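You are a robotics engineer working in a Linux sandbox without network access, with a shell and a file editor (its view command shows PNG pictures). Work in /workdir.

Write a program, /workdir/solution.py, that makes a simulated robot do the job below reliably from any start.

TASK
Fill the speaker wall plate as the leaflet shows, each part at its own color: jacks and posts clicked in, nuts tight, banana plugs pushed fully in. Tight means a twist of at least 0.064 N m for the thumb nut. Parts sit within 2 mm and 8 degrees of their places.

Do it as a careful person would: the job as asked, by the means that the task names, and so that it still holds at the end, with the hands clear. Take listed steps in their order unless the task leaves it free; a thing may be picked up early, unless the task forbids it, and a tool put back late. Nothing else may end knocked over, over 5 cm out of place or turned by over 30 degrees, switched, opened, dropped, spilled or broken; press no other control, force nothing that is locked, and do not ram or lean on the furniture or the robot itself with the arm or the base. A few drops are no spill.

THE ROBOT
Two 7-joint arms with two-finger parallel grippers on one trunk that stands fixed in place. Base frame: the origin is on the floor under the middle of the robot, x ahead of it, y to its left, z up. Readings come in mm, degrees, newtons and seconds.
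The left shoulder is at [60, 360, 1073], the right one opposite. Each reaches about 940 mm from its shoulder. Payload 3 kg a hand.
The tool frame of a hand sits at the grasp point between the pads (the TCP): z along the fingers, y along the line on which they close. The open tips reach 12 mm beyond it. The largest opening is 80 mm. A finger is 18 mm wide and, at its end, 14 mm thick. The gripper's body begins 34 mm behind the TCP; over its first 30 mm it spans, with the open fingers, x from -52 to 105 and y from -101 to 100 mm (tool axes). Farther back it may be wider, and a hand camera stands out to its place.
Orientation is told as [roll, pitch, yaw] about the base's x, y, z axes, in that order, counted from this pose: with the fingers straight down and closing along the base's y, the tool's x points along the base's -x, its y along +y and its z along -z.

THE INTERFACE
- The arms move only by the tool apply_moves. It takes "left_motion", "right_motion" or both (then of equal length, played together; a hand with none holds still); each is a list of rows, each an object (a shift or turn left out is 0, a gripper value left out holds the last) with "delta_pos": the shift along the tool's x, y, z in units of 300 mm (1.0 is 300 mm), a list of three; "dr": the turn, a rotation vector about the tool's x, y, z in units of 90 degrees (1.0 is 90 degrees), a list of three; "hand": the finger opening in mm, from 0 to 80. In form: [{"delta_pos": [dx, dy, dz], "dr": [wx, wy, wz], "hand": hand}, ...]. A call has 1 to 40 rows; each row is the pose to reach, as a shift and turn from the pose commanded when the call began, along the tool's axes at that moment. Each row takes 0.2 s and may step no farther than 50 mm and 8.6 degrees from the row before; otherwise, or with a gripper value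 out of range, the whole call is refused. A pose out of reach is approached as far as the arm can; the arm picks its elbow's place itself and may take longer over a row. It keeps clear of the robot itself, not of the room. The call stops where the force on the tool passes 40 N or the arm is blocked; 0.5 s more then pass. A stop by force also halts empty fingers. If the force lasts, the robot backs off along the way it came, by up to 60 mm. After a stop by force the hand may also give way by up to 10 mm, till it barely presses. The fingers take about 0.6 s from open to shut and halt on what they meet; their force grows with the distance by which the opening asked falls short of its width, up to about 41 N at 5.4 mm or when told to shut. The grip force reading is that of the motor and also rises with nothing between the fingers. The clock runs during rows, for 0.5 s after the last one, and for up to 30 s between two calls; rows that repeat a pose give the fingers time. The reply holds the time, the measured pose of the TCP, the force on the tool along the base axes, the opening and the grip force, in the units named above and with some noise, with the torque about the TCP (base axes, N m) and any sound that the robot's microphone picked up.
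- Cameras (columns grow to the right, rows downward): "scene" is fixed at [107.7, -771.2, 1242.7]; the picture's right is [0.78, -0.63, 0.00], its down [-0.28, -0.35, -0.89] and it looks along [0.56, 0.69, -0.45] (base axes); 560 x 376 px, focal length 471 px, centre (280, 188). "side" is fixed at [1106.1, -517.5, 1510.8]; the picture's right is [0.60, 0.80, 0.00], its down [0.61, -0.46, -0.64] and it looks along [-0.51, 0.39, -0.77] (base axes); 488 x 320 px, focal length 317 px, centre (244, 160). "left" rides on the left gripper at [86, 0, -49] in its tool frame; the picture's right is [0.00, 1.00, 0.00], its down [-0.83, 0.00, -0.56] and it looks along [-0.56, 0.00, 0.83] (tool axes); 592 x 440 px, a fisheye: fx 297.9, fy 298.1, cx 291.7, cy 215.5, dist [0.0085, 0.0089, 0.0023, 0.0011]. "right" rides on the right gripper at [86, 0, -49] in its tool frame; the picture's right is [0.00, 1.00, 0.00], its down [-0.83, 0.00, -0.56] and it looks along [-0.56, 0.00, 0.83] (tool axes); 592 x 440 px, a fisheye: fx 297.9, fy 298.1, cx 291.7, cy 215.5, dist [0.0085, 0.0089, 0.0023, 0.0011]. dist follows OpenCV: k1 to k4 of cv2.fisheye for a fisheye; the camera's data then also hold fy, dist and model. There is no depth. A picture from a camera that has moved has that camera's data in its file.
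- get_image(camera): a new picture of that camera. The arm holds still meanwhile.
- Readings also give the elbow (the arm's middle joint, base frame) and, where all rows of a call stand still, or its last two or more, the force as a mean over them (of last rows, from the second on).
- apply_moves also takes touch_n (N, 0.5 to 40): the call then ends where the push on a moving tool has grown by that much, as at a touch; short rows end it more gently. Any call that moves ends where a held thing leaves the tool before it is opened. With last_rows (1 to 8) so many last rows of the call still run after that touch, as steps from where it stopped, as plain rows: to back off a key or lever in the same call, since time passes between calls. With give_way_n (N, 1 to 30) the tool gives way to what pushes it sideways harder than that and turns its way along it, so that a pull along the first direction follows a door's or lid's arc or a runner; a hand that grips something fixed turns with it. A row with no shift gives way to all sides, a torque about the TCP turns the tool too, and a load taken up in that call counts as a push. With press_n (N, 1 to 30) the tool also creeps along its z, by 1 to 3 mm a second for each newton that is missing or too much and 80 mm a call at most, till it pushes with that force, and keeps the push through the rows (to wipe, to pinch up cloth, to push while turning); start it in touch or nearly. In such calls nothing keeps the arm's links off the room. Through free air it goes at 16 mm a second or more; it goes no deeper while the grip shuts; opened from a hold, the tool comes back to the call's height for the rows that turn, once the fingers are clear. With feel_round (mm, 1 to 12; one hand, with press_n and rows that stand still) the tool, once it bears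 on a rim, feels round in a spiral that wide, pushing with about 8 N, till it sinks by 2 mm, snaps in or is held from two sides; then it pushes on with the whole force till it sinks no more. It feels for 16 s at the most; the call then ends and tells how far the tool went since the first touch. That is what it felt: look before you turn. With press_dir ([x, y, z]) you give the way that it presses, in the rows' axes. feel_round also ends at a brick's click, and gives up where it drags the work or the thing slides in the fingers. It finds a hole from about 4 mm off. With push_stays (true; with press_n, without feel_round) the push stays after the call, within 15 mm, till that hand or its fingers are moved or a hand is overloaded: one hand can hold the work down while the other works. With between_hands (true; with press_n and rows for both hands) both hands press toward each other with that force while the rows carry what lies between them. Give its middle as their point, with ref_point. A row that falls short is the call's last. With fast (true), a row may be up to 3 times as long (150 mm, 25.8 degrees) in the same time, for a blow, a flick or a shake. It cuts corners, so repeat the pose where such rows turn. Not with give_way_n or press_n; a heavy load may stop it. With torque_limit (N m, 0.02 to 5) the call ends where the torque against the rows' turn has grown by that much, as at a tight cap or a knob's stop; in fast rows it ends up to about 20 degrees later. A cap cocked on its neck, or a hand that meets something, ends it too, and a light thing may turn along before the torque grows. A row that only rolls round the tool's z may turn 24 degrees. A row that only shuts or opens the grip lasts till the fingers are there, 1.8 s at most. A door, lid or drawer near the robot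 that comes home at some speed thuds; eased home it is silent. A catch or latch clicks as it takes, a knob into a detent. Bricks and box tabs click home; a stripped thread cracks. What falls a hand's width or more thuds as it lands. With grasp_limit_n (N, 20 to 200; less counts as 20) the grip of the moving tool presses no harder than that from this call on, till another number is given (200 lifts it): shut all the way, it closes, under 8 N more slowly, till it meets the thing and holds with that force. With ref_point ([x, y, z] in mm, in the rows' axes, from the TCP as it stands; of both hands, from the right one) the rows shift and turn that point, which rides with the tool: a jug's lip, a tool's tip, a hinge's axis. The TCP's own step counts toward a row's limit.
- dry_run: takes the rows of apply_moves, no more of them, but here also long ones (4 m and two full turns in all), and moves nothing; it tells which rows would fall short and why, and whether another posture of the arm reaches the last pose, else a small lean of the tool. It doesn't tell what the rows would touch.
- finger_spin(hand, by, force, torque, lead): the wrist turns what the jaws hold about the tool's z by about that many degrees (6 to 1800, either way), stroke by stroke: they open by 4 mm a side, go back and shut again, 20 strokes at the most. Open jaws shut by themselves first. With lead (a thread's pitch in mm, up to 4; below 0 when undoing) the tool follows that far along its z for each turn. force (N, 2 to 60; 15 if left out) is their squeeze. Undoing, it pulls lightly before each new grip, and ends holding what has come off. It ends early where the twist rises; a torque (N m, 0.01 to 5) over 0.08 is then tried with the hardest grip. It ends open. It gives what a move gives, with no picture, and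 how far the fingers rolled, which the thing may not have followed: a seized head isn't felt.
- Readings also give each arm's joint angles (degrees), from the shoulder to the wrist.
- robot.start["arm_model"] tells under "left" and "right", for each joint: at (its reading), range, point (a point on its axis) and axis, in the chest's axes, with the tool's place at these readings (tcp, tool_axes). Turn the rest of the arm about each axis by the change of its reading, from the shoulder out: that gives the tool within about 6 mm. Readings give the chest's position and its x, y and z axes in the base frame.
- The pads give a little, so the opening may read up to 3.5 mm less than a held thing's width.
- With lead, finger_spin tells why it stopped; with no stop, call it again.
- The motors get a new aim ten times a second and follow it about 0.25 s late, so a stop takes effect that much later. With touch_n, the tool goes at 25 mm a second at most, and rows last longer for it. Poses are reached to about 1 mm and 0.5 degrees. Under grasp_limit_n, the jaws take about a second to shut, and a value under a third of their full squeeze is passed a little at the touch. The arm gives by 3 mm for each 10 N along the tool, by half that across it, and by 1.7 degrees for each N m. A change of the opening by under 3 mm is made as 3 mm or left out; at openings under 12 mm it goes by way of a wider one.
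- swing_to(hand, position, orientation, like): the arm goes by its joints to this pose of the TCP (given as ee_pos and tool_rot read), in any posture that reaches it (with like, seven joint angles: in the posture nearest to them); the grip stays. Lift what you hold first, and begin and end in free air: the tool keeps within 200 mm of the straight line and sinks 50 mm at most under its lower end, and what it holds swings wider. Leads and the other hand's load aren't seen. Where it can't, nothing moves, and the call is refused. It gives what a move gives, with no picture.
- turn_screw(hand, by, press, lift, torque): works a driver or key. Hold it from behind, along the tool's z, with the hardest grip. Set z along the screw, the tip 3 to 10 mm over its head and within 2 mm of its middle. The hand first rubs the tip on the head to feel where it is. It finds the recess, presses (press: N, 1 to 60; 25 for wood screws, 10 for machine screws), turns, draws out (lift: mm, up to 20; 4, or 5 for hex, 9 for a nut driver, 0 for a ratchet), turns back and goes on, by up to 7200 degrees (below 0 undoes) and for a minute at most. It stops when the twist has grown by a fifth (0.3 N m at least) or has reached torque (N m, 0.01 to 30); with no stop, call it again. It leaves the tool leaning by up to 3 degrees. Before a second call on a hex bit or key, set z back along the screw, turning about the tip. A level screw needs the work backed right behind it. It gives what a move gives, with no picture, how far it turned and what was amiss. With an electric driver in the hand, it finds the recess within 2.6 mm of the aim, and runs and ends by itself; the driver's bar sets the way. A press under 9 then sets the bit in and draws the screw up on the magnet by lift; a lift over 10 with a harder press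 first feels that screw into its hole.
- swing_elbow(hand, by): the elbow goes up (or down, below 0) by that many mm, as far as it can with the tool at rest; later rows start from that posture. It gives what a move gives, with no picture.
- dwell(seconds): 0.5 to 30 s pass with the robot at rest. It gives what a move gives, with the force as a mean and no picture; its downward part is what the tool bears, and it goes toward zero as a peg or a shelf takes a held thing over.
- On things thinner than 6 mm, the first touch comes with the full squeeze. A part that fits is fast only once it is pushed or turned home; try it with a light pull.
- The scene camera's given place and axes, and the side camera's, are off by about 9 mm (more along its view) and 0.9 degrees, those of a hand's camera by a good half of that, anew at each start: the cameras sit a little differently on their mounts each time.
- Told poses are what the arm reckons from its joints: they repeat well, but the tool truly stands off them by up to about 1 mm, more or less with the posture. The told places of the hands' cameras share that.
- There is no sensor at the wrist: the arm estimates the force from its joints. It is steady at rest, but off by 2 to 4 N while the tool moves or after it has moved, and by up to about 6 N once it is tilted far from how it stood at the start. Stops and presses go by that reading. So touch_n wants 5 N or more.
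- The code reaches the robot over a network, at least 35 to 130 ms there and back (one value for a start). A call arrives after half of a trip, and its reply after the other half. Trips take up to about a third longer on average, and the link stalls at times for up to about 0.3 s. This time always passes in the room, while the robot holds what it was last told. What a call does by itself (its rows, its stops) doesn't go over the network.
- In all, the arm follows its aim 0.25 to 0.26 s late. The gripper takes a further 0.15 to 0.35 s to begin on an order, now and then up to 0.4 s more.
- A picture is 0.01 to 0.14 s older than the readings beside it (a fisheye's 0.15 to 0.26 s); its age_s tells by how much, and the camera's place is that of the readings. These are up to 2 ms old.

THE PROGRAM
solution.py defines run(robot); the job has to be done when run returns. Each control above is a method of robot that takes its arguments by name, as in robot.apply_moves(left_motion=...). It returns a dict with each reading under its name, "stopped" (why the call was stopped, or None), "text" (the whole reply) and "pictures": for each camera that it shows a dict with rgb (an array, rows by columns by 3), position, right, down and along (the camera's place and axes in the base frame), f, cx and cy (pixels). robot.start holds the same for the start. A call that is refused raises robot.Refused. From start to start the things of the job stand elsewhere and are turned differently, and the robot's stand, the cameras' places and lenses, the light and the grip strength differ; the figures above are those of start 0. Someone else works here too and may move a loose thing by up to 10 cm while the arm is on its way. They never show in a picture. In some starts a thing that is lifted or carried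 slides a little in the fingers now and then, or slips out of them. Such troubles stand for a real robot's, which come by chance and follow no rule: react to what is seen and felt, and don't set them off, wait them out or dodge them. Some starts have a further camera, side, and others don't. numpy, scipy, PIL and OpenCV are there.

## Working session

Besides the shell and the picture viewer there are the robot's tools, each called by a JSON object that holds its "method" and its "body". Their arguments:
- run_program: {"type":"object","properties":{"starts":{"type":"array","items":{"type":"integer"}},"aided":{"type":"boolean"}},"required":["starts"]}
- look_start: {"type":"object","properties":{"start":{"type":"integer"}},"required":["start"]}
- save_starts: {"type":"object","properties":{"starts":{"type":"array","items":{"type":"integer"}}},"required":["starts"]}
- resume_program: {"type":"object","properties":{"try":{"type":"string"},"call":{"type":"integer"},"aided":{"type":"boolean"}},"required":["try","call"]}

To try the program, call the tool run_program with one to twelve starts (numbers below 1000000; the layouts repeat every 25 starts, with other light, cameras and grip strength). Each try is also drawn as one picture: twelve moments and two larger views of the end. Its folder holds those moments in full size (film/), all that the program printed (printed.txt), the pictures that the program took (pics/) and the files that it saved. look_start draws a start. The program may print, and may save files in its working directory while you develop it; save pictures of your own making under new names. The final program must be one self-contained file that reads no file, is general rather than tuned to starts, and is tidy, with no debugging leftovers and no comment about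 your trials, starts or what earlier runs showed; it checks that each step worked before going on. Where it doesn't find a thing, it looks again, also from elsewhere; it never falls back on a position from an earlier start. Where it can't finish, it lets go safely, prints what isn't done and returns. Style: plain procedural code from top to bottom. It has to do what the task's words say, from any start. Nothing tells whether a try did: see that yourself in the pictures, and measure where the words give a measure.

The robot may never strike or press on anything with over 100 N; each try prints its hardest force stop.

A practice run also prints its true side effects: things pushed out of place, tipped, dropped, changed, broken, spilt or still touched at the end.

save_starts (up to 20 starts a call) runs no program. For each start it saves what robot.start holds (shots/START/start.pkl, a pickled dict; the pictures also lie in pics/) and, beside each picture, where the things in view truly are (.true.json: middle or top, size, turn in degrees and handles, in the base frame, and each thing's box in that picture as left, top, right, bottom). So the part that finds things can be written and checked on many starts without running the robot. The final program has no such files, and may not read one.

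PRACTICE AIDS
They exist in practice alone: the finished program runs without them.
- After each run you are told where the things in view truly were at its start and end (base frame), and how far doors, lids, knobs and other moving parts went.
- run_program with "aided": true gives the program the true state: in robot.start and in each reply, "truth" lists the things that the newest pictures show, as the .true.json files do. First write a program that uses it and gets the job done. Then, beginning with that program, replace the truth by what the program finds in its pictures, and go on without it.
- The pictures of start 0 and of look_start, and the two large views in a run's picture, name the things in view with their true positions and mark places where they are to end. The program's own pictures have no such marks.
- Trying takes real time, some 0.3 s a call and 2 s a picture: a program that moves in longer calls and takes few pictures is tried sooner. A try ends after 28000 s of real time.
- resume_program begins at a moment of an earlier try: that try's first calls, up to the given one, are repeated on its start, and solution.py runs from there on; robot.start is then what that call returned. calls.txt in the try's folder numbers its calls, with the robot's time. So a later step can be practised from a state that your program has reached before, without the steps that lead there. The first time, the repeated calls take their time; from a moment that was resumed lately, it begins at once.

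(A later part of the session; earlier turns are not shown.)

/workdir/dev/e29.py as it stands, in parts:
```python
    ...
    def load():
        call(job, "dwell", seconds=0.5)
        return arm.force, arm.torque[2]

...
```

{"method": "run_program", "body": {"starts": [18,13,17,22,0,5,21,4], "aided": true}}

```text
start 18: the program ran to its end; ended at 1343 s after 766 calls; force stops 1, the hardest at 40 N; side effects: none; picture: runs/037_start18/film.png
truly, at the start (base frame, mm): insulating bushing middle [632.0, 140.0, 747.0], turned -150.0 degrees; banana plug middle [510.0, -463.0, 767.0], turned -90.0 degrees; insulating bushing middle [611.0, 78.0, 747.0], turned 91.0 degrees; banana plug middle [510.0, -371.0, 767.0], turned -90.0 degrees; insulating bushing middle [608.0, -72.0, 747.0], turned 56.0 degrees; banana plug middle [510.0, -509.0, 767.0], turned -90.0 degrees; insulating bushing middle [375.0, -316.0, 747.0], turned 151.0 degrees; banana plug middle [510.0, -417.0, 767.0], turned -90.0 degrees; binding post middle [475.0, 37.0, 762.0], turned -90.0 degrees; thumb nut middle [377.0, -428.0, 748.0], turned -15.0 degrees; binding post middle [442.0, 156.0, 749.0], turned 13.0 degrees; thumb nut middle [556.0, -511.0, 748.0], turned -89.0 degrees; binding post middle [501.0, -9.0, 749.0], turned 97.0 degrees; thumb nut middle [533.0, -325.0, 748.0], turned 28.0 degrees; binding post middle [475.0, 83.0, 762.0], turned -90.0 degrees; thumb nut middle [448.0, -447.0, 748.0], turned -52.0 degrees
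truly, at the end (base frame, mm): insulating bushing middle [462.0, -138.0, 786.0], turned -160.0 degrees; banana plug middle [510.0, -463.0, 767.0], turned -90.0 degrees; insulating bushing middle [510.0, -242.0, 786.0], turned -90.0 degrees; banana plug middle [510.0, -371.0, 767.0], turned -90.0 degrees; insulating bushing middle [511.0, -139.0, 786.0], turned 58.0 degrees; banana plug middle [510.0, -509.0, 767.0], turned -90.0 degrees; insulating bushing middle [462.0, -242.0, 786.0], turned 163.0 degrees; banana plug middle [510.0, -417.0, 767.0], turned -90.0 degrees; binding post middle [462.0, -242.0, 794.0], turned -127.0 degrees; thumb nut middle [462.0, -242.0, 811.0], turned -6.0 degrees; binding post middle [462.0, -138.0, 794.0], turned 110.0 degrees; thumb nut middle [556.0, -511.0, 748.0], turned -89.0 degrees; binding post middle [511.0, -139.0, 793.0], turned 111.0 degrees; thumb nut middle [510.0, -242.0, 811.0], turned -65.0 degrees; binding post middle [510.0, -242.0, 794.0], turned -179.0 degrees; thumb nut middle [511.0, -139.0, 811.0], turned -30.0 degrees
the jack stays 14 mm above its place
the jack stays 14 mm above its place
the jack stays 13 mm above its place
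the jack cannot be put in as it is held
a post was heard to come loose
a post was heard to come loose
the right hand met something 5 mm before its aim
a post was heard to come loose
a post was heard to come loose
a post was heard to come loose
stopped for debugging

start 13: the program ran to its end; ended at 708 s after 487 calls; force stops 0; side effects: spkjack blue is still touched; picture: runs/037_start13/film.png
truly, at the start (base frame, mm): insulating bushing middle [612.0, 106.0, 747.0], turned 167.0 degrees; banana plug middle [510.0, -363.0, 767.0], turned -90.0 degrees; insulating bushing middle [577.0, -76.0, 747.0], turned -5.0 degrees; banana plug middle [510.0, -271.0, 767.0], turned -90.0 degrees; insulating bushing middle [400.0, -61.0, 747.0], turned 79.0 degrees; banana plug middle [510.0, -409.0, 767.0], turned -90.0 degrees; insulating bushing middle [399.0, -15.0, 747.0], turned -42.0 degrees; banana plug middle [510.0, -317.0, 767.0], turned -90.0 degrees; binding post middle [516.0, 146.0, 749.0], turned 67.0 degrees; thumb nut middle [390.0, -206.0, 748.0], turned -116.0 degrees; binding post middle [433.0, 173.0, 749.0], turned -56.0 degrees; thumb nut middle [298.0, -387.0, 748.0], turned 32.0 degrees; binding post middle [512.0, 48.0, 749.0], turned -113.0 degrees; thumb nut middle [329.0, -260.0, 748.0], turned 79.0 degrees; binding post middle [513.0, 191.0, 749.0], turned -131.0 degrees; thumb nut middle [544.0, -342.0, 748.0], turned 67.0 degrees
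truly, at the end (base frame, mm): insulating bushing middle [612.0, 106.0, 747.0], turned 167.0 degrees; banana plug middle [510.0, -363.0, 767.0], turned -90.0 degrees; insulating bushing middle [577.0, -76.0, 747.0], turned -5.0 degrees; banana plug middle [510.0, -271.0, 767.0], turned -90.0 degrees; insulating bushing middle [400.0, -61.0, 747.0], turned 79.0 degrees; banana plug middle [510.0, -409.0, 767.0], turned -90.0 degrees; insulating bushing middle [399.0, -15.0, 747.0], turned -42.0 degrees; banana plug middle [510.0, -317.0, 767.0], turned -90.0 degrees; binding post middle [516.0, 146.0, 749.0], turned 67.0 degrees; thumb nut middle [390.0, -206.0, 748.0], turned -116.0 degrees; binding post middle [433.0, 173.0, 749.0], turned -56.0 degrees; thumb nut middle [298.0, -387.0, 748.0], turned 32.0 degrees; binding post middle [512.0, 48.0, 749.0], turned -113.0 degrees; thumb nut middle [329.0, -260.0, 748.0], turned 79.0 degrees; binding post middle [513.0, 191.0, 749.0], turned -131.0 degrees; thumb nut middle [544.0, -342.0, 748.0], turned 67.0 degrees
the jack is no longer between the fingers
no blue jack is to be seen
no blue jack is to be seen
the left arm did not get to [ 475. -119.  914.]
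the left arm did not get to [ 461. -122.  902.]
no blue jack is to be seen
no blue jack is to be seen
stopped for debugging

start 17: the program ran to its end; ended at 1765 s after 1081 calls; force stops 1, the hardest at 40 N; side effects: none; picture: runs/037_start17/film.png
truly, at the start (base frame, mm): insulating bushing middle [690.0, -49.0, 747.0], turned 136.0 degrees; banana plug middle [610.0, -363.0, 767.0], turned -90.0 degrees; insulating bushing middle [755.0, 198.0, 747.0], turned 132.0 degrees; banana plug middle [610.0, -271.0, 767.0], turned -90.0 degrees; insulating bushing middle [403.0, -77.0, 747.0], turned -84.0 degrees; banana plug middle [610.0, -409.0, 767.0], turned -90.0 degrees; insulating bushing middle [539.0, 84.0, 747.0], turned -45.0 degrees; banana plug middle [610.0, -317.0, 767.0], turned -90.0 degrees; binding post middle [575.0, 137.0, 762.0], turned -90.0 degrees; thumb nut middle [671.0, -245.0, 748.0], turned 7.0 degrees; binding post middle [575.0, 229.0, 762.0], turned -90.0 degrees; thumb nut middle [409.0, -299.0, 748.0], turned -177.0 degrees; binding post middle [570.0, 36.0, 749.0], turned -10.0 degrees; thumb nut middle [565.0, -252.0, 748.0], turned 139.0 degrees; binding post middle [610.0, 208.0, 749.0], turned -131.0 degrees; thumb nut middle [493.0, -297.0, 748.0], turned -25.0 degrees
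truly, at the end (base frame, mm): insulating bushing middle [562.0, -142.0, 786.0], turned 119.0 degrees; banana plug middle [562.0, -142.0, 826.0], turned -70.0 degrees; insulating bushing middle [562.0, -38.0, 786.0], turned 81.0 degrees; banana plug middle [562.0, -39.0, 826.0], turned -65.0 degrees; insulating bushing middle [610.0, -142.0, 786.0], turned -111.0 degrees; banana plug middle [610.0, -38.0, 826.0], turned -50.0 degrees; insulating bushing middle [610.0, -38.0, 786.0], turned -77.0 degrees; banana plug middle [610.0, -142.0, 826.0], turned -85.0 degrees; binding post middle [561.0, -38.0, 794.0], turned -137.0 degrees; thumb nut middle [561.0, -38.0, 811.0], turned -52.0 degrees; binding post middle [562.0, -142.0, 794.0], turned 180.0 degrees; thumb nut middle [562.0, -142.0, 811.0], turned 141.0 degrees; binding post middle [609.0, -143.0, 793.0], turned 95.0 degrees; thumb nut middle [610.0, -38.0, 811.0], turned -148.0 degrees; binding post middle [610.0, -38.0, 793.0], turned -142.0 degrees; thumb nut middle [609.0, -143.0, 811.0], turned -35.0 degrees
the fingers closed to 0 mm on a jack of 18 mm
the jack is not where it was
the jack is not where it was
a post was heard to come loose
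a post was heard to come loose
the nut does not come tight
the nut does not come tight

start 22: the program ran to its end; ended at 263 s after 146 calls; force stops 0; side effects: spkjack purple is still touched; picture: runs/037_start22/film.png
truly, at the start (base frame, mm): insulating bushing middle [567.0, -68.0, 747.0], turned -163.0 degrees; banana plug middle [710.0, -463.0, 767.0], turned -90.0 degrees; insulating bushing middle [564.0, 4.0, 747.0], turned 175.0 degrees; banana plug middle [710.0, -371.0, 767.0], turned -90.0 degrees; insulating bushing middle [508.0, 40.0, 747.0], turned 159.0 degrees; banana plug middle [710.0, -509.0, 767.0], turned -90.0 degrees; insulating bushing middle [816.0, 40.0, 747.0], turned -178.0 degrees; banana plug middle [710.0, -417.0, 767.0], turned -90.0 degrees; binding post middle [675.0, 37.0, 762.0], turned -90.0 degrees; thumb nut middle [512.0, -320.0, 748.0], turned 2.0 degrees; binding post middle [675.0, 129.0, 762.0], turned -90.0 degrees; thumb nut middle [594.0, -532.0, 748.0], turned -78.0 degrees; binding post middle [715.0, -21.0, 749.0], turned -123.0 degrees; thumb nut middle [516.0, -240.0, 748.0], turned -178.0 degrees; binding post middle [675.0, 83.0, 762.0], turned -90.0 degrees; thumb nut middle [558.0, -376.0, 748.0], turned 110.0 degrees
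truly, at the end (base frame, mm): insulating bushing middle [567.0, -68.0, 747.0], turned -163.0 degrees; banana plug middle [710.0, -463.0, 767.0], turned -90.0 degrees; insulating bushing middle [564.0, 4.0, 747.0], turned 175.0 degrees; banana plug middle [710.0, -371.0, 767.0], turned -90.0 degrees; insulating bushing middle [508.0, 40.0, 747.0], turned 159.0 degrees; banana plug middle [710.0, -509.0, 767.0], turned -90.0 degrees; insulating bushing middle [816.0, 40.0, 747.0], turned -178.0 degrees; banana plug middle [710.0, -417.0, 767.0], turned -90.0 degrees; binding post middle [675.0, 37.0, 762.0], turned -90.0 degrees; thumb nut middle [512.0, -320.0, 748.0], turned 2.0 degrees; binding post middle [675.0, 129.0, 762.0], turned -90.0 degrees; thumb nut middle [594.0, -532.0, 748.0], turned -78.0 degrees; binding post middle [715.0, -21.0, 749.0], turned -123.0 degrees; thumb nut middle [516.0, -240.0, 748.0], turned -178.0 degrees; binding post middle [675.0, 83.0, 762.0], turned -90.0 degrees; thumb nut middle [558.0, -376.0, 748.0], turned 110.0 degrees
the jack is not where it was
there is no room to set the jack down
there is no room to set the jack down
there is no room to set the jack down
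there is no room to set the jack down
there is no room to set the jack down
there is no room to set the jack down
stopped for debugging

start 0: the program ran to its end; ended at 868 s after 482 calls; force stops 1, the hardest at 40 N; side effects: none; picture: runs/037_start0/film.png
truly, at the start (base frame, mm): insulating bushing middle [592.0, -109.0, 747.0], turned -105.0 degrees; banana plug middle [760.0, -463.0, 767.0], turned -90.0 degrees; insulating bushing middle [716.0, -58.0, 747.0], turned -85.0 degrees; banana plug middle [760.0, -371.0, 767.0], turned -90.0 degrees; insulating bushing middle [551.0, 55.0, 747.0], turned -102.0 degrees; banana plug middle [760.0, -509.0, 767.0], turned -90.0 degrees; insulating bushing middle [870.0, -192.0, 747.0], turned -77.0 degrees; banana plug middle [760.0, -417.0, 767.0], turned -90.0 degrees; binding post middle [757.0, 22.0, 749.0], turned -114.0 degrees; thumb nut middle [715.0, -322.0, 748.0], turned -25.0 degrees; binding post middle [850.0, 81.0, 749.0], turned -103.0 degrees; thumb nut middle [552.0, -475.0, 748.0], turned -162.0 degrees; binding post middle [651.0, -57.0, 749.0], turned 10.0 degrees; thumb nut middle [543.0, -286.0, 748.0], turned -111.0 degrees; binding post middle [689.0, 30.0, 749.0], turned 73.0 degrees; thumb nut middle [659.0, -368.0, 748.0], turned -117.0 degrees
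truly, at the end (base frame, mm): insulating bushing middle [760.0, -138.0, 786.0], turned -91.0 degrees; banana plug middle [760.0, -463.0, 767.0], turned -90.0 degrees; insulating bushing middle [712.0, -242.0, 786.0], turned -176.0 degrees; banana plug middle [760.0, -371.0, 767.0], turned -90.0 degrees; insulating bushing middle [712.0, -139.0, 786.0], turned -127.0 degrees; banana plug middle [760.0, -509.0, 767.0], turned -90.0 degrees; insulating bushing middle [760.0, -243.0, 786.0], turned 143.0 degrees; banana plug middle [760.0, -417.0, 767.0], turned -90.0 degrees; binding post middle [757.0, 22.0, 749.0], turned -114.0 degrees; thumb nut middle [715.0, -322.0, 748.0], turned -25.0 degrees; binding post middle [850.0, 81.0, 749.0], turned -103.0 degrees; thumb nut middle [552.0, -475.0, 748.0], turned -162.0 degrees; binding post middle [651.0, -57.0, 749.0], turned 10.0 degrees; thumb nut middle [543.0, -286.0, 748.0], turned -111.0 degrees; binding post middle [689.0, 30.0, 749.0], turned 73.0 degrees; thumb nut middle [659.0, -368.0, 748.0], turned -117.0 degrees
the jack is not where it was
the jack is no longer between the fingers
the bushing is no longer between the fingers
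the right arm did not get to [ 760. -138.  809.]
the fingers closed to 0 mm on a bushing of 21 mm
the fingers closed to 0 mm on a bushing of 22 mm
the bushing is not where it was
the fingers closed to 0 mm on a bushing of 21 mm
the fingers closed to 0 mm on a bushing of 21 mm
the fingers closed to 0 mm on a bushing of 21 mm
stopped for debugging

start 5: the program ran to its end; ended at 1876 s after 1166 calls; force stops 0; side effects: none; picture: runs/037_start5/film.png
truly, at the start (base frame, mm): insulating bushing middle [379.0, 109.0, 747.0], turned -168.0 degrees; banana plug middle [560.0, -413.0, 767.0], turned -90.0 degrees; insulating bushing middle [642.0, 186.0, 747.0], turned 23.0 degrees; banana plug middle [560.0, -321.0, 767.0], turned -90.0 degrees; insulating bushing middle [636.0, -149.0, 747.0], turned 49.0 degrees; banana plug middle [560.0, -459.0, 767.0], turned -90.0 degrees; insulating bushing middle [420.0, 37.0, 747.0], turned -167.0 degrees; banana plug middle [560.0, -367.0, 767.0], turned -90.0 degrees; binding post middle [572.0, 81.0, 749.0], turned -87.0 degrees; thumb nut middle [606.0, -341.0, 748.0], turned -125.0 degrees; binding post middle [481.0, 95.0, 749.0], turned -117.0 degrees; thumb nut middle [445.0, -560.0, 748.0], turned 64.0 degrees; binding post middle [525.0, 41.0, 762.0], turned -90.0 degrees; thumb nut middle [506.0, -312.0, 748.0], turned 93.0 degrees; binding post middle [525.0, 133.0, 762.0], turned -90.0 degrees; thumb nut middle [427.0, -413.0, 748.0], turned -11.0 degrees
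truly, at the end (base frame, mm): insulating bushing middle [512.0, -88.0, 786.0], turned 165.0 degrees; banana plug middle [513.0, -191.0, 826.0], turned -65.0 degrees; insulating bushing middle [560.0, -88.0, 786.0], turned -33.0 degrees; banana plug middle [512.0, -89.0, 826.0], turned -65.0 degrees; insulating bushing middle [512.0, -192.0, 786.0], turned 44.0 degrees; banana plug middle [560.0, -88.0, 827.0], turned -63.0 degrees; insulating bushing middle [561.0, -193.0, 786.0], turned -150.0 degrees; banana plug middle [561.0, -194.0, 826.0], turned -69.0 degrees; binding post middle [512.0, -88.0, 794.0], turned -176.0 degrees; thumb nut middle [512.0, -191.0, 811.0], turned -131.0 degrees; binding post middle [512.0, -191.0, 793.0], turned -110.0 degrees; thumb nut middle [512.0, -88.0, 811.0], turned -80.0 degrees; binding post middle [560.0, -88.0, 795.0], turned -124.0 degrees; thumb nut middle [561.0, -193.0, 811.0], turned 101.0 degrees; binding post middle [561.0, -193.0, 793.0], turned -92.0 degrees; thumb nut middle [560.0, -88.0, 812.0], turned -30.0 degrees
the fingers closed to 0 mm on a jack of 19 mm
the jack is not where it was
the jack stays 12 mm above its place
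the post is no longer between the fingers
a post was heard to come loose
the right arm did not get to [ 561. -192.  815.]
the right arm did not get to [ 560. -192.  861.]
a post was heard to come loose
the nut does not come tight
a post was heard to come loose
a post was heard to come loose
the post did not click
the post did not click
the post did not click
the post did not click
the post did not click
the post did not click
stopped for debugging

start 21: the program ran to its end; ended at 1041 s after 926 calls; force stops 0; side effects: none; picture: runs/037_start21/film.png
truly, at the start (base frame, mm): insulating bushing middle [472.0, 131.0, 747.0], turned 132.0 degrees; banana plug middle [660.0, -363.0, 767.0], turned -90.0 degrees; insulating bushing middle [505.0, -87.0, 747.0], turned -71.0 degrees; banana plug middle [660.0, -271.0, 767.0], turned -90.0 degrees; insulating bushing middle [457.0, 1.0, 747.0], turned -63.0 degrees; banana plug middle [660.0, -409.0, 767.0], turned -90.0 degrees; insulating bushing middle [510.0, -133.0, 747.0], turned 40.0 degrees; banana plug middle [660.0, -317.0, 767.0], turned -90.0 degrees; binding post middle [652.0, 147.0, 749.0], turned 95.0 degrees; thumb nut middle [506.0, -214.0, 748.0], turned 142.0 degrees; binding post middle [665.0, 243.0, 749.0], turned -10.0 degrees; thumb nut middle [529.0, -370.0, 748.0], turned 134.0 degrees; binding post middle [646.0, 50.0, 749.0], turned -162.0 degrees; thumb nut middle [557.0, -226.0, 748.0], turned -61.0 degrees; binding post middle [625.0, 183.0, 762.0], turned -90.0 degrees; thumb nut middle [512.0, -298.0, 748.0], turned -99.0 degrees
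truly, at the end (base frame, mm): insulating bushing middle [612.0, -38.0, 786.0], turned 90.0 degrees; banana plug middle [660.0, -363.0, 767.0], turned -90.0 degrees; insulating bushing middle [660.0, -143.0, 786.0], turned -60.0 degrees; banana plug middle [660.0, -271.0, 767.0], turned -90.0 degrees; insulating bushing middle [611.0, -143.0, 786.0], turned -62.0 degrees; banana plug middle [660.0, -409.0, 767.0], turned -90.0 degrees; insulating bushing middle [660.0, -38.0, 786.0], turned 29.0 degrees; banana plug middle [660.0, -317.0, 767.0], turned -90.0 degrees; binding post middle [652.0, 147.0, 749.0], turned 95.0 degrees; thumb nut middle [506.0, -214.0, 748.0], turned 142.0 degrees; binding post middle [612.0, -38.0, 794.0], turned -130.0 degrees; thumb nut middle [529.0, -370.0, 748.0], turned 134.0 degrees; binding post middle [660.0, -38.0, 794.0], turned -135.0 degrees; thumb nut middle [557.0, -226.0, 748.0], turned -61.0 degrees; binding post middle [660.0, -142.0, 794.0], turned 30.0 degrees; thumb nut middle [512.0, -298.0, 748.0], turned -99.0 degrees
the fingers closed to 20 mm on a jack of 15 mm
the jack cannot be put in as it is held
the jack cannot be put in as it is held
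the bushing cannot be put in as it is held
the bushing cannot be put in as it is held
the post cannot be put in as it is held
the post cannot be put in as it is held
the post cannot be put in as it is held
the post cannot be put in as it is held
the post cannot be put in as it is held
the left arm did not get to [626. -83. 910.]
the left arm did not get to [641. -46. 920.]
the left arm did not get to [622. -74. 914.]
the left arm did not get to [613. -68. 908.]
the left arm did not get to [732.   9. 892.]
the left arm did not get to [624. -64. 910.]
stopped for debugging

start 4: the program ran to its end; ended at 2741 s after 1644 calls; force stops 0; side effects: none; picture: runs/037_start4/film.png
truly, at the start (base frame, mm): insulating bushing middle [534.0, -7.0, 747.0], turned 57.0 degrees; banana plug middle [710.0, -363.0, 767.0], turned -90.0 degrees; insulating bushing middle [817.0, 105.0, 747.0], turned -111.0 degrees; banana plug middle [710.0, -271.0, 767.0], turned -90.0 degrees; insulating bushing middle [549.0, 188.0, 747.0], turned 110.0 degrees; banana plug middle [710.0, -409.0, 767.0], turned -90.0 degrees; insulating bushing middle [629.0, 166.0, 747.0], turned -53.0 degrees; banana plug middle [710.0, -317.0, 767.0], turned -90.0 degrees; binding post middle [721.0, 98.0, 749.0], turned 85.0 degrees; thumb nut middle [541.0, -300.0, 748.0], turned 76.0 degrees; binding post middle [721.0, 236.0, 749.0], turned -13.0 degrees; thumb nut middle [563.0, -384.0, 748.0], turned -39.0 degrees; binding post middle [699.0, 55.0, 749.0], turned -177.0 degrees; thumb nut middle [634.0, -266.0, 748.0], turned 177.0 degrees; binding post middle [711.0, 181.0, 749.0], turned 103.0 degrees; thumb nut middle [759.0, -277.0, 748.0], turned -131.0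 degrees
truly, at the end (base frame, mm): insulating bushing middle [710.0, -38.0, 786.0], turned 60.0 degrees; banana plug middle [662.0, -142.0, 826.0], turned -70.0 degrees; insulating bushing middle [662.0, -142.0, 786.0], turned -134.0 degrees; banana plug middle [662.0, -38.0, 826.0], turned -113.0 degrees; insulating bushing middle [662.0, -38.0, 786.0], turned 69.0 degrees; banana plug middle [710.0, -39.0, 826.0], turned -70.0 degrees; insulating bushing middle [710.0, -142.0, 786.0], turned -130.0 degrees; banana plug middle [710.0, -143.0, 826.0], turned -70.0 degrees; binding post middle [662.0, -142.0, 794.0], turned 110.0 degrees; thumb nut middle [662.0, -142.0, 811.0], turned 81.0 degrees; binding post middle [662.0, -37.0, 793.0], turned -148.0 degrees; thumb nut middle [662.0, -37.0, 811.0], turned -36.0 degrees; binding post middle [710.0, -38.0, 794.0], turned -128.0 degrees; thumb nut middle [710.0, -142.0, 811.0], turned -178.0 degrees; binding post middle [710.0, -142.0, 794.0], turned 110.0 degrees; thumb nut middle [710.0, -38.0, 811.0], turned -126.0 degrees
the right arm did not get to [627. 166. 805.]
the bushing is no longer between the fingers
the nut does not come tight
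the nut does not come tight
the nut does not come tight
the nut does not come tight
the nut does not come tight
the nut does not come tight
the nut does not come tight
```

```bash
cd /workdir; cat dev/lg; cut -c1-330 dev/t19.log | grep -E "NONE|Counter"; for s in 4 17 5 18; do echo == $s; grep -E " twist -?[0-9]\.|top of nut|SETBACK" runs/037_start$s/log.txt | sed -E 's/ t[0-9]+\/[0-9]+//; s/\[.*//; s/^[0-9]+ //; s/twist //; s/SETBACK/!/; s/top of nut/\nTOP/; s/a post was heard to come loose/POP/; s/the nut does not come tight/NT/' | tr '\n' ' ' | sed 's/TOP/\nTOP/g' | cut -c1-200; echo; done
```

```text
#!/bin/bash
# lg RUN FROM TO
awk -v a=$2 -v b=$3 '$1+0>=a && $1+0<=b' /workdir/runs/$1/log.txt | sed -e "s/the force on the tool changed[^']*//; s/the commanded pose[^']*//; s/'grasp_limit_n': /G/; s/'touch_n': /T/; s/  */ /g; s/stopped in row \([0-9]*\) ([a-z]* hand): /stop\1 /" | cut -c1-${4:-170}
9 29s post[ 21 239]@-100 NONE | post[ 21 286]@-133 NONE
15 22s post[95 42]@-37 NONE
Counter({('plug', 'fit'): 100, ('bushing', 'fit'): 99, ('nut', 'fit'): 99, ('post', 'move'): 55, ('post', 'fit'): 30, ('jack', 'move'): 23, ('post', 'hand over'): 12, ('jack', 'fit'): 10, ('jack', 'hand over'): 6, ('nut', 'move'): 1, ('bushing', 'move'): 1})
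== 4
! the right arm did not get to  ! the bushing is no longer between the fingers  
TOP 2.5 0.01  -0.01  -0.01  0.00  0.03  0.04  0.06  0.06  0.01  0.00  0.02  0.02  ! NT  
TOP -0.3 -0.01  0.01  0.02  0.02  0.05  0.03  0.04  0.03  0.02  0.03  0.03  0.05  ! NT  
TOP -1.4 -0.01  0.10   
TOP 2.6 0.04  0.11   
TOP 2.7 0.06  0.05  0.03  0.04  -0.01  -0.03  -0.03  -0.04  0.01  0.02  0.02  0.05  ! NT  
TOP -0.3 -0.01  0.01  0.03  0.01  0.03  0.00  0.04  0.01  0.01  0.02  0.02  0.02  ! NT  
TOP -0.3 0.03  0.00  0.00  0.01  0.02  0.03  -0.01  0.03  0.04  0.02  0.03  0.03  ! NT  
TOP -0.4 -0.05  0.02  0.05  0.02  0.02  -0.02  -0.01  0.02  0.03  0.02  0.00  0.01  ! NT  
TOP -0.4 0.02  0.02  0.03  0.02  0.01  0.01  0.05  0.03  0.02  0.02  0.01  0.03  ! NT  
TOP -0.2 -0.02  0.02  0.03  0.03  0.06  0.07  0.07  0.12   
TOP 2.8 0.01  0.07  0.07  0.13  

== 17
! the fingers closed to 0 mm on a jack of 18 mm ! the jack is not where it was ! the jack is not where it was  
TOP 2.8 ! POP  
TOP 1.2 0.01  ! POP  
TOP -0.2 0.15   
TOP 2.8 0.10   
TOP 2.8 0.02  -0.01  0.05  0.07  0.01  0.03  0.02  0.03  0.06  0.00  0.06  0.02  ! NT  
TOP -0.3 0.07  -0.02  0.05  0.04  0.03  -0.02  0.13   
TOP 3.1 0.05  0.05  0.07  0.08  0.01  0.02  0.03  0.02  0.09  0.00  0.01  0.02  ! NT  
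TOP -0.2 0.00  0.07  0.08  0.07  0.03  0.06  0.06  0.06  0.11  

== 5
! the fingers closed to 0 mm on a jack of 19 mm ! the jack is not where it was ! the jack stays 12 mm above its place ! the post is no longer between the fingers  
TOP 2.6 ! POP ! the right arm did not get to  ! the right arm did not get to   
TOP 2.2 0.08  0.04  0.03  -0.09  0.06  0.06  0.08  0.15   
TOP 3.0 0.03  0.00  0.08  0.08  0.06  0.10   
TOP 2.7 ! POP  
TOP 2.5 -0.01  0.03  0.02  0.05  -0.01  -0.05  0.01  0.01  0.00  -0.04  -0.04  -0.03  ! NT  
TOP -0.6 0.02  0.00  0.06  0.13   
TOP 3.1 ! POP  
TOP 1.6 0.00  ! POP  
TOP -0.3 0.32  ! the post did not click ! the post did not click ! the post did not click ! the post did not click ! the post did not click ! the post did not click 

== 18
! the jack stays 14 mm above its place ! the jack stays 14 mm above its place ! the jack stays 13 mm above its place ! the jack cannot be put in as it is held  
TOP 2.6 0.11   
TOP 2.9 ! POP  
TOP 0.3 0.00  0.11   
TOP 2.7 ! POP ! the right hand met something 5 mm before its aim  
TOP 0.8 ! POP  
TOP 0.1 0.09  0.00  ! POP  
TOP 0.1 0.05  0.09  0.04  0.05  ! POP 
```

```bash
cd /workdir && for s in 17 5 18; do echo == $s; grep -E "heard: pop" runs/037_start$s/log.txt | sed -e "s/the force on the tool changed[^']*//; s/'grasp_limit_n': /G/; s/'touch_n': /T/; s/  */ /g" | cut -c1-130; done; dev/lg 037_start5 1075 1112 150
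```

```text
== 17
461 t724/1311 mv r 27 [ 562.4 -143.1 832.9] e [ 0.7 -0.4 1.3] 0.4 F [-0.3, 0.6, 2.8] o 0.0 ['heard: pop', 'stops so far: 1, the ha
488 t782/1423 mv r 1 [ 562. -141.3 828.9] e [-0. -0.2 0.2] 0.1 F [-0.6, 1.1, -0.5] o 17.2 {G20} ['heard: pop', 'stops so far: 1, t
533 t841/1549 mv r 16 [ 610.9 -141.9 825.8] e [-0.2 0.3 8.6] 0.1 F [1.6, -0.7, -0.9] o 17.2 {T6} ['heard: pop', 'stops so far: 1, 
758 t1236/2224 mv r 1 [561.3 -38.1 827.6] e [-0.8 0.1 0.3] 0.2 F [2.4, -0.8, 1.1] o 17.2 {G20} ['heard: pop', 'stops so far: 1, th
790 t1281/2291 mv r 16 [610.3 -38.5 825.8] e [ 0.6 -0.3 9.5] 0.2 F [1.7, 0.5, 0.3] o 16.8 {T6} ['heard: pop', 'stops so far: 1, th
914 t1517/2647 mv r 7 [609.8 -38.4 828.8] e [ 0. -0.3 0. ] 0.4 F [1.4, 0.8, -0.3] o 16.8 ['heard: pop', 'stops so far: 1, the hard
== 5
554 t871/1565 mv r 22 [ 560.8 -192.3 833.7] e [ 0.3 -0.5 0.7] 0.3 F [-0.2, -0.6, 4.0] o 0.0 ['heard: pop']
679 t1092/2018 mv r 1 [ 512.8 -191.8 827.4] e [0.5 0.1 0.1] 0.1 F [1.1, 0.3, 0.6] o 17.2 {G20} ['heard: pop']
740 t1186/2189 mv r 22 [560.3 -87.6 834. ] e [0.2 0.1 1.2] 0.5 F [-0.6, -2.2, 4.7] o 0.0 ['heard: pop']
747 t1193/2205 mv r 2 [560.1 -87.2 814.4] e [-0.4 1. -0.1] 0.2 F [-0.3, -0.6, 0.9] o 17.6 ['heard: pop']
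872 t1420/2516 mv r 1 [560.4 -87.1 828.3] e [0. 0.2 0.2] 0.1 F [0.4, -0.6, 0.6] o 17.2 {G20} ['heard: pop']
935 t1535/2706 mv l 27 [512.7 -88.2 833.2] e [ 0.4 -0.5 1.1] 0.2 F [0.9, -3.1, 2.1] o 0.0 ['heard: pop']
942 t1542/2720 mv l 2 [512. -87.5 814.9] e [-0.2 0. 0.3] 0.2 F [0.9, -1.2, -1.0] o 17.3 ['heard: pop']
963 t1592/2797 mv l 1 [512. -87.5 828.6] e [-0.4 -0.1 -0.2] 0.2 F [-0.2, -1.7, -1.0] o 17.0 {G20} ['heard: pop']
1097 t1775/3067 mv r 3 [558.7 -86.2 850.1] e [ -1.3 2. -14.4] 0.4 F [0.8, -1.0, 0.3] o 11.8 {'press_n': 6, 'feel_round': 3} ['the 
== 18
539 t945/1614 mv r 3 [ 511.7 -138.4 824.4] e [ 1.6 -0.1 -10.3] 0.4 F [-1.8, 4.2, 6.7] o 16.9 {'press_n': 6, 'feel_round': 3} ['the
596 t1070/1860 mv r 27 [ 461.8 -242.8 832. ] e [ 0.3 -0.1 1.2] 0.2 F [1.2, 1.1, 3.1] o 0.0 ['heard: pop']
601 t1076/1872 mv r 1 [ 461.2 -242.2 809. ] e [-0.2 -0.2 0.3] 0.2 F [3.2, 1.1, 1.9] o 17.7 {G20} ['heard: pop']
658 t1180/2059 mv r 26 [ 509.4 -244.5 832.3] e [-0.1 -1.4 1.6] 9.8 F [0.5, 2.0, 2.0] o 0.0 ['right hand out of reach, approached a
670 t1203/2102 mv r 26 [ 509.5 -243.8 832.1] e [ 0.4 -1.3 2.3] 11.4 F [2.5, 1.5, 3.0] o 0.0 ['right hand out of reach, approached 
702 t1245/2166 mv r 1 [ 508.4 -242.8 827.7] e [-0.3 0. 0.1] 0.4 F [1.8, 2.0, -1.3] o 17.3 {G20} ['heard: pop', 'stops so far: 1, t
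754 t1327/2268 mv r 26 [ 509.6 -243.9 831.5] e [ 0.2 -0.5 1.5] 13.3 F [3.8, 1.2, 4.9] o 0.0 ['right hand out of reach, approached 
1076 t1741/3013 mv r 2 [ 560.3 -191.8 890.5] e [-0.1 -0.2 -0.4] 0.2 F [0.5, 0.6, 0.5] o 0.0 
1077 t1741/3015 marks 0.95 [ 0.07 -0. 0.18] [0. 0.01 0.01]
1078 t1743/3016 mv r 2 [ 560.5 -191.9 876.4] e [ 0. -0.3 0.3] 0.1 F [1.7, -0.2, 1.6] o 0.0 
1079 t1745/3018 mv r 10 [ 560.8 -191.7 863.2] e [0.3 0.1 2. ] 0.1 F [1.3, -0.1, 1.8] o 0.0 {T5} ["stop10 's line, as far along as the tool got"]
1079 t1745/3018 top of plug -1.4
1080 t1747/3020 mv r 3 [ 560.5 -191.6 883. ] e [-0.3 0.1 -0.2] 0.1 F [-0.4, 0.6, -0.3] o 0.0 
1080 t1747/3020 STEP goals 1 held [None, None]
1081 t1747/3020 option right red plug top fit [ 560. -458. 790.] lean 0 twist 11 open 25/13 cost 1.3 room 24
1082 t1750/3022 mv r 11 [ 560.1 -458.1 925.8] e [-0.3 0.3 0.5] 0.2 F [0.1, 0.3, 0.5] o 25.0 
1084 t1751/3025 mv r 3 [ 560.5 -458.6 855.2] e [ 0.1 -0.2 -0.1] 0.2 F [0.6, -0.2, 0.3] o 25.0 
1085 t1751/3026 again red plug [ 23.8 -319.3 20.1] tilt 0 head 0 share 0.58 match 0.56 | true off [-0.5 -0. -0.2] tilt 0 yaw 90.0
1086 t1751/3027 option right red plug top fit [ 561. -459. 790.] lean 0 twist 11 open 25/12 cost 0.5 room 24
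1087 t1752/3028 mv r 2 [ 560.9 -459.5 819.8] e [ 0.3 -0.4 -0.2] 0.2 F [0.2, 0.1, 1.1] o 25.0 
1088 t1754/3030 mv r 8 [ 561. -459.3 789.7] e [ 0.4 -0.2 -0.3] 0.1 F [-0.7, -0.6, 0.9] o 25.0 {T8} 
1089 t1756/3031 mv r 1 [ 561.1 -459.1 790.2] e [ 0.5 -0. 0.2] 0.1 F [-1.0, -0.7, 0.0] o 12.0 {G20} 
1090 t1757/3032 mv r 1 [ 561.1 -459.1 790.2] e [ 0.5 -0. 0.2] 0.1 F [-1.0, -0.8, -0.1] o 11.7 {G200} 
1091 t1758/3034 mv r 4 [ 560.5 -458.9 835.5] e [-0.1 0.2 0.5] 0.1 F [0.4, 0.1, 0.5] o 11.7 
1091 t1758/3034 STEP goals 1 held [None, ('plug', 'fit')]
1093 t1762/3038 mv r 15 [561.4 -87.4 885.3] e [ 0.6 0. -1.3] 0.1 F [0.9, -0.1, 1.7] o 11.7 
1094 t1762/3040 fits [(np.float64(0.44), array([0.1, 0. , 0.4])), (np.float64(0.52), array([-1.6, 0.1, 2.1])), (np.float64(0.44), array([-2.2, 0.2, 3.
1094 t1762/3040 held plug match 0.52 shift [-1.57 0.11 2.07] turn [-0. -0.6 -0. ] tilt 1 | true off [-1.3 -1. -0.2] tilt 0 yaw 110.0
1094 t1762/3041 marks 0.95 [ 0.56 -1.43 -0.28] [-0. 0. -0.05]
1095 t1764/3042 mv r 2 [560.1 -89.1 874.5] e [-0.2 0.3 0.1] 0.2 F [1.1, 0.0, 0.2] o 11.7 
1096 t1766/3046 mv r 20 [560. -88.2 864.5] e [-0.2 1.1 19.1] 0.1 F [1.3, 1.6, -0.7] o 11.7 {T6} ["stop10 's line, as far along as the tool got"]
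1096 t1766/3046 lowered 13.1 [-0.21 1.18 0. ]
1097 t1775/3067 mv r 3 [558.7 -86.2 850.1] e [ -1.3 2. -14.4] 0.4 F [0.8, -1.0, 0.3] o 11.8 {'press_n': 6, 'feel_round': 3} ['the right tool went sinc
1098 t1777/3071 mv r 4 [558.8 -86.2 850. ] e [0.1 0. 4.6] 0.4 F [0.9, -0.5, 0.5] o 11.7 {T6} ["stop4 's line, as far along as the tool got"]
1098 t1777/3071 felt -1.4 [-1.4 3.01 -0. ]
1099 t1778/3073 mv r 1 [558.8 -86.2 850. ] e [0. 0. 0.] 0.4 F [0.8, -0.2, 0.7] o 19.7 {G200} 
1100 t1779/3074 mv r 3 [558.3 -85.9 877.5] e [-0.5 0.3 -0.5] 0.4 F [0.9, -0.8, 0.8] o 19.7 
1100 t1779/3074 STEP goals 1 held [None, None]
1102 t1780/3075 mv r 3 [559.5 -87.3 846.3] e [-0.8 0.3 -0.5] 0.3 F [0.1, 0.1, 0.9] o 25.7 
1103 t1780/3077 marks 0.85 [-0.16 -0.11 0.25] [ 0. 0. -0.12]
1104 t1783/3080 mv r 7 [561. -88.4 821.6] e [ 0.7 -0.6 -0.5] 0.2 F [0.3, -0.6, 0.8] o 25.7 {T8} 
1105 t1784/3082 mv r 1 [560.7 -87.7 822. ] e [ 0.4 0.1 -0.1] 0.2 F [0.4, 0.0, -0.3] o 17.1 {G20} 
1106 t1785/3085 mv r 1 [560.7 -87.7 822. ] e [ 0.4 0.1 -0.1] 0.2 F [0.5, -0.1, -0.4] o 17.0 {G200} 
1107 t1786/3087 mv r 2 [560.5 -87.6 828. ] e [ 0.2 0.2 -0.1] 0.2 F [0.4, -0.4, -0.8] o 17.0 
1108 t1788/3090 mv r 7 [560.6 -87.8 823.3] e [ 0.2 -0.1 5.3] 0.1 F [0.4, -0.2, 0.7] o 17.0 {T6} ["stop5 's line, as far along as the tool got"]
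1109 t1791/3100 mv r 11 [559.9 -87.6 820.6] e [ 2.2 1.8 12.3] 0.5 F [2.8, 0.0, 4.8] o 17.0 {T26} ["stop11 's line, as far along as the tool got"]
1110 t1793/3109 mv r 12 [559.8 -87.5 820.6] e [ 3.5 2. 16.5] 0.7 F [2.6, -2.0, 6.0] o 17.0 {T31} ["stop11 's line, as far along as the tool got"]
1111 t1795/3113 mv r 1 [559.8 -87.4 820.6] e [0. 0.1 0. ] 0.2 F [1.0, -0.9, -0.4] o 26.0 {G200} 
1111 t1795/3113 SETBACK the post did not click
1111 t1795/3113 STEP goals 1 held [None, None]
```

```bash
cd /workdir && cat > dev/tr.py <<'EOF'
import pickle,sys,glob,numpy as np
run,a,b,x,y=sys.argv[1],int(sys.argv[2]),int(sys.argv[3]),float(sys.argv[4]),float(sys.argv[5])
for f in sorted(glob.glob(f'/workdir/runs/{run}/v*.pkl')):
    n=int(f[-8:-4])
    if a<=n<=b:
        t=pickle.load(open(f,'rb'))['truth'] or []
        print(n,' '.join(f"{q['name'][:4]}({q['centre'][0]:.0f},{q['centre'][1]:.0f},{q['centre'][2]:.0f}|{q['yaw']:.0f},{q['tilt']})" for q in sorted(t,key=lambda q:q['centre'][2]) if np.hypot(q['centre'][0]-x,q['centre'][1]-y)<(float(sys.argv[6]) if len(sys.argv)>6 else 8)))
EOF
python3 dev/tr.py 037_start5 880 1170 560 -88 | tail -12; grep -E "^1097 " runs/037_start5/log.txt | cut -c130-600; dev/lg 037_start5 1112 1124 120 | grep -v STEP; grep -c "" runs/037_start5/calls.txt; grep -hoE "heard: [a-z, ]*" runs/037*/log.txt | sort | uniq -c
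```

```text
1056 insu(560,-88,786|-34,0) bind(560,-88,793|-126,0) thum(560,-88,811|-32,0)
1065 insu(560,-88,786|-34,0) bind(560,-88,793|-126,0) thum(560,-88,811|-32,0)
1077 insu(560,-88,786|-34,0) bind(560,-88,793|-126,0) thum(560,-88,811|-32,0)
1083 insu(560,-88,786|-34,0) bind(560,-88,793|-126,0) thum(560,-88,811|-32,0)
1085 insu(560,-88,786|-34,0) bind(560,-88,793|-126,0) thum(560,-88,811|-32,0)
1094 insu(560,-88,786|-34,0) bind(560,-88,793|-126,0) thum(560,-88,811|-32,0) bana(561,-88,860|-70,0)
1103 insu(559,-88,786|-36,0) bind(559,-88,793|-126,0) thum(559,-88,811|-32,0) bana(559,-87,826|-69,0)
1114 insu(560,-88,786|-31,0) bind(560,-88,795|-122,0) thum(560,-88,812|-29,0) bana(560,-88,827|-63,0)
1125 insu(560,-88,786|-31,0) bind(560,-88,795|-123,0) thum(560,-88,812|-29,0) bana(560,-88,827|-63,0)
1136 insu(560,-88,786|-31,0) bind(560,-88,795|-123,0) thum(560,-88,812|-29,0) bana(560,-88,827|-63,0)
1147 insu(560,-88,786|-30,0) bind(560,-88,795|-123,0) thum(560,-88,812|-29,0) bana(560,-88,827|-63,0)
1158 insu(560,-88,786|-32,0) bind(560,-88,795|-124,0) thum(560,-88,812|-30,0) bana(560,-88,827|-63,0)
['the right tool went since the first touch: [-1.7, 2.0, -1.0]', 'heard: pop', 'stopped in row 3 (right hand): it sank and bears again, or is held from two sides; the commanded pose is now the measured one']
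1113 t1796/3115 mv r 2 [559.6 -87.3 845. ] e [-0.7 0.3 -1.8] 0.2 F [1.4, -1.1, -0.3] o 26.0 
1114 t1796/3117 marks 0.86 [-0.03 0.65 0.5 ] [-0.01 0. 0.01]
1115 t1798/3119 mv r 6 [559.6 -87.3 821.8] e [-0.7 -0.4 -0.5] 0.1 F [1.1, -1.3, 2.0] o 26.0 {T8} 
1116 t1800/3123 mv r 1 [559.6 -87.4 821.8] e [-0.7 -0.5 -0.5] 0.1 F [1.1, -1.3, 2.2] o 17.1 {G20} 
1117 t1802/3125 mv r 1 [559.6 -87.4 821.8] e [-0.7 -0.5 -0.5] 0.1 F [1.0, -1.3, 2.0] o 17.0 {G200} 
1118 t1802/3128 mv r 2 [559.9 -87.6 827.2] e [-0.4 -0.7 -1.1] 0.1 F [1.1, -1.6, -0.4] o 17.0 
1119 t1804/3132 mv r 7 [559.8 -87.5 821.8] e [-0.3 -0.2 4.1] 0.1 F [-0.1, -0.4, 1.6] o 17.0 {T6} ["stop6 's line, as far
1120 t1807/3140 mv r 11 [559.8 -87.5 820.7] e [ 2.9 1.6 13.9] 0.7 F [-1.3, -1.9, 6.0] o 17.0 {T26} ["stop11 's line, as 
1121 t1810/3149 mv r 12 [560. -87.4 820.7] e [ 3.8 2. 16.5] 1.1 F [-0.2, -0.4, 5.9] o 17.0 {T31} ["stop11 's line, as fa
1122 t1812/3154 mv r 1 [559.9 -87.4 820.8] e [-0.1 0. 0.1] 0.4 F [0.0, 0.2, 0.1] o 26.0 {G200} 
1122 t1812/3154 SETBACK the post did not click
1124 t1813/3156 mv r 2 [559.8 -87.3 844.3] e [-0.5 0.3 -2.5] 0.4 F [0.7, 0.3, -0.7] o 26.0 
1166
     22 heard: pop
     61 heard: snap
      2 heard: thud
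```

```bash
cd /workdir && echo == 21; grep -E " dry " runs/037_start21/log.txt | cut -c1-260 | awk 'NR%40==1' | head -5; grep -B1 -E "SETBACK the left arm did not" runs/037_start21/log.txt | head -2 | cut -c1-330;  echo == 13;  grep -B1 -E "SETBACK the left arm did not" runs/037_start13/log.txt | head -1 | cut -c1-330; echo == 22; grep -E "option|SETB| dry |again" runs/037_start22/log.txt | cut -c1-200 | awk '/dry/{n++; if(n>2) next} {print}' | head -16; echo == 18; grep -E "^658 " runs/037_start18/log.txt | head -1 | cut -c90-400
```

```text
== 21
204 t341/584 dry left hand would fall short: row 4, 5, 6 (row 4: joint 1 at its end (1 is at the shoulder); short by 25.0 mm and 7.0 degrees; another posture of the arm reaches the last pose)
333 t472/805 dry left hand would fall short: row 4, 5, 6, 7 (row 4: joint 1 at its end (1 is at the shoulder); short by 17.0 mm and 5.0 degrees; another posture of the arm reaches the last pose)
389 t495/859 dry left hand would fall short: row 6, 7, 8, 9 (row 6: joint 1, 7 at its end (1 is at the shoulder); short by 19.0 mm and 16.0 degrees; another posture of the arm reaches the last pose)
531 t629/1095 dry left hand would fall short: row 6, 7, 8 (row 6: joint 1, 7 at its end (1 is at the shoulder); short by 45.0 mm and 19.0 degrees; another posture of the arm reaches the last pose)
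588 t652/1152 dry left hand would fall short: row 4, 5, 6, 7 (row 4: joint 1 at its end (1 is at the shoulder); short by 23.0 mm and 8.0 degrees; another posture of the arm reaches the last pose)
857 t974/1803   mv l 7 [650.2 -29.8 914.4] e [24.4 53.1  4.8] 2.2 F [0.4, -0.3, -1.2] o 0.0  ['left hand out of reach, approached as far as the arm can: row 5 (row 5: joint 1 at its end (1 is at the shoulder); short by 17.0 mm and 0.0 degrees)']
857 t974/1803 SETBACK the left arm did not get to [626. -83. 910.]
== 13
401 t574/1144   mv l 7 [513.1 -35.3 921.9] e [38.  84.1  7.7] 2.7 F [-1.0, -1.0, 1.0] o 0.0  ['left hand out of reach, approached as far as the arm can: row 4 (row 4: joint 1, 7 at its end (1 is at the shoulder); short by 7.0 mm and 0.0 degrees)']
== 22
54 t102/201 option left green jack anyhow move [844.  90. 758.] lean 24 twist -32 open 31/18 cost 38.0 room 64
58 t108/213 again green jack [148.9 290.9  10.4] tilt 85 head 138 share 0.73 match 0.27 
59 t108/214 option left green jack anyhow move [843.  94. 758.] lean 24 twist -26 open 30/18 cost 36.1 room 65
69 t125/239 option left green jack foot hand over [ 517. -131.  755.] lean 0 twist 107 open 31/14 cost 13.6 room 249
74 t134/254 again white bushing [-243.8   -5.5    7.9] tilt 180 head 180 share 0.61 match 0.08 
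74 t134/254 SETBACK the jack is not where it was
76 t141/263 option right blue jack anyhow move [801. -76. 756.] lean 8 twist -32 open 32/19 cost 40.7 room 46
80 t147/272 again blue jack [117.3 114.3  10.4] tilt 82 head -24 share 0.87 match 0.33 
81 t147/274 option right blue jack anyhow move [797. -73. 761.] lean 8 twist -47 open 31/18 cost 38.7 room 39
92 t168/302 option left blue jack foot hand over [ 524. -151.  755.] lean 0 twist 68 open 31/14 cost 11.7 room 236
96 t174/311 again blue jack [-148.2   45.1   10.3] tilt 81 head 22 share 0.90 match 0.54 
97 t174/311 option left blue jack foot hand over [ 529. -148.  756.] lean 8 twist 71 open 31/14 cost 12.5 room 236
132 t233/401 dry left hand would fall short: row 9, 10 (row 9: joint 7 at its end (1 is at the shoulder); short by 7.0 mm and 0.0 degrees; another posture of the arm reaches the last pose)
133 t233/402 dry left hand would fall short: row 9, 10 (row 9: joint 7 at its end (1 is at the shoulder); short by 7.0 mm and 0.0 degrees; another posture of the arm reaches the last pose)
134 t233/402 option left purple jack anyhow move [889.  69. 768.] lean 40 twist -158 open 41/19 cost 92.2 room 15
139 t243/416 again purple jack [206.  262.5  10.4] tilt 85 head 132 share 0.81 match 0.38 
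== 18
o 0.0  ['right hand out of reach, approached as far as the arm can: row 25 (row 25: joint 1, 7 at its end (1 is at the shoulder); short by 1.0 mm and 9.0 degrees)', 'heard: pop', 'stops so far: 1, the hardest at 40 N']
```

```bash
cd /workdir && python3 - <<'EOF'
import pickle,glob,numpy as np
np.set_printoptions(precision=0,suppress=True,linewidth=200)
st=pickle.load(open('shots/0/start.pkl','rb'))
for a in('left','right'):
    m=st['arm_model'][a]; print(a,m['range'],m['at']); 
m=st['arm_model']['left']; print(np.round(m['point']).tolist(),np.round(m['axis'],2).tolist(),m['tcp'])
for run,arm,every in(('037_start21','left',7),('037_start13','left',9),('037_start18','right',9)):
    print(run); k=0
    for f in sorted(glob.glob(f'runs/{run}/v*.pkl')):
        d=pickle.load(open(f,'rb'))
        if d['arm']==arm:
            k+=1
            if k%every==1: print(f[-8:-4],np.array(d['joints']),[a['p'] for a in d['arms'] if a['name']==arm][0])
EOF
```

```text
left [[-164.0, 164.0], [-99.0, 99.0], [-164.0, 164.0], [6.0, 174.0], [-164.0, 164.0], [-33.0, 179.0], [-209.0, 119.0]] [16.97, -1.29, 5.35, 130.07, 0.15, 51.23, 22.16]
right [[-164.0, 164.0], [-99.0, 99.0], [-164.0, 164.0], [6.0, 174.0], [-164.0, 164.0], [-33.0, 179.0], [-209.0, 119.0]] [4.55, -26.69, 4.74, 141.27, 2.34, 65.32, 7.8]
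[[60.0, 360.0, 0.0], [60.0, 360.0, 0.0], [53.0, 362.0, 316.0], [130.0, 331.0, 318.0], [454.0, 198.0, 142.0], [454.0, 198.0, 142.0], [536.0, 164.0, 35.0]] [[0.0, 0.0, -1.0], [0.29, 0.96, 0.0], [0.02, -0.01, -1.0], [0.38, 0.93, 0.0], [-0.72, 0.29, 0.63], [0.38, 0.93, 0.0], [0.0, -0.0, 1.0]] [535.8, 164.5, -65.4]
037_start21
0015 [ 27.  42.  14.  79. -11.  61.   6.] [636. -90. 931.]
0029 [ 17.  28.  10. 109.  -6.  44.   4.] [626.  80. 891.]
0076 [35. 43.  5. 88. -4. 49. 42.] [604. -90. 846.]
0161 [ 34.  47. -23.  90.  23.  47.  -3.] [736. 191. 820.]
0263 [ 134.  -46. -111.  137.  -67.   47.   74.] [472. 132. 826.]
0511 [129. -69. -95. 112. -72.  78.  43.] [625. 183. 921.]
0675 [ 164.  -72. -106.   91.  -72.   74.   30.] [612. -38. 859.]
0788 [ 145.  -68. -106.  105.  -72.   70.   14.] [626.  92. 851.]
0856 [ 150.  -64. -108.   84.  -62.   77.   36.] [730. 148. 930.]
0871 [145. -77. -93.  82. -77.  89.  63.] [746. 184. 941.]
0886 [146. -79. -92.  85. -79.  90.  91.] [726. 156. 935.]
0901 [143. -79. -92.  88. -79.  89.  85.] [717. 162. 928.]
0917 [117. -80. -91. 122. -82.  83.  31.] [594. 245. 889.]
037_start13
0015 [ 29.  23.  19. 111.  -9.  48.   6.] [485. -90. 930.]
0033 [  8.  16.   8. 126.  -3.  39.   2.] [595. 211. 901.]
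0117 [ 43. -23. -16. 174. -13.  30.  21.] [316. 208. 892.]
0237 [ 25. -11.  22. 163.   9.  28. -22.] [316. 105. 890.]
0320 [ 98. -37. -86. 153. -56.  46.  39.] [431. 230. 890.]
0358 [130. -41. -96. 140. -56.  51.  33.] [435.  83. 899.]
0396 [ 153.  -56. -107.  108.  -60.   66.   97.] [565.  10. 904.]
0415 [ 139.  -41. -107.  121.  -49.   56.   87.] [565. 110. 922.]
0454 [127. -51. -89. 150. -66.  57.  42.] [345.  75. 889.]
037_start18
0003 [ 14.  -4.   8. 146.   1.  37.  -1.] [ 477. -195.  930.]
0048 [ 25.  13. -27. 132.  10.  37.  23.] [ 587. -381.  900.]
0195 [ -5. -14.  54. 156.  20.  34.  91.] [334. -79. 907.]
0303 [ 44.   9. -25. 152.  13.  19.  -8.] [ 462. -243.  831.]
0366 [ 51.  50. -14.  69.  12.  62.   5.] [630. 138. 896.]
0461 [ 46.  -2. -11. 151.  88.  35. -43.] [400. -60. 916.]
0545 [ 74.  19. -45. 136.  26.  32.  -8.] [ 509. -139.  862.]
0645 [ 133.  -20. -122.  142.  -33.   32.   18.] [ 510. -243.  856.]
```

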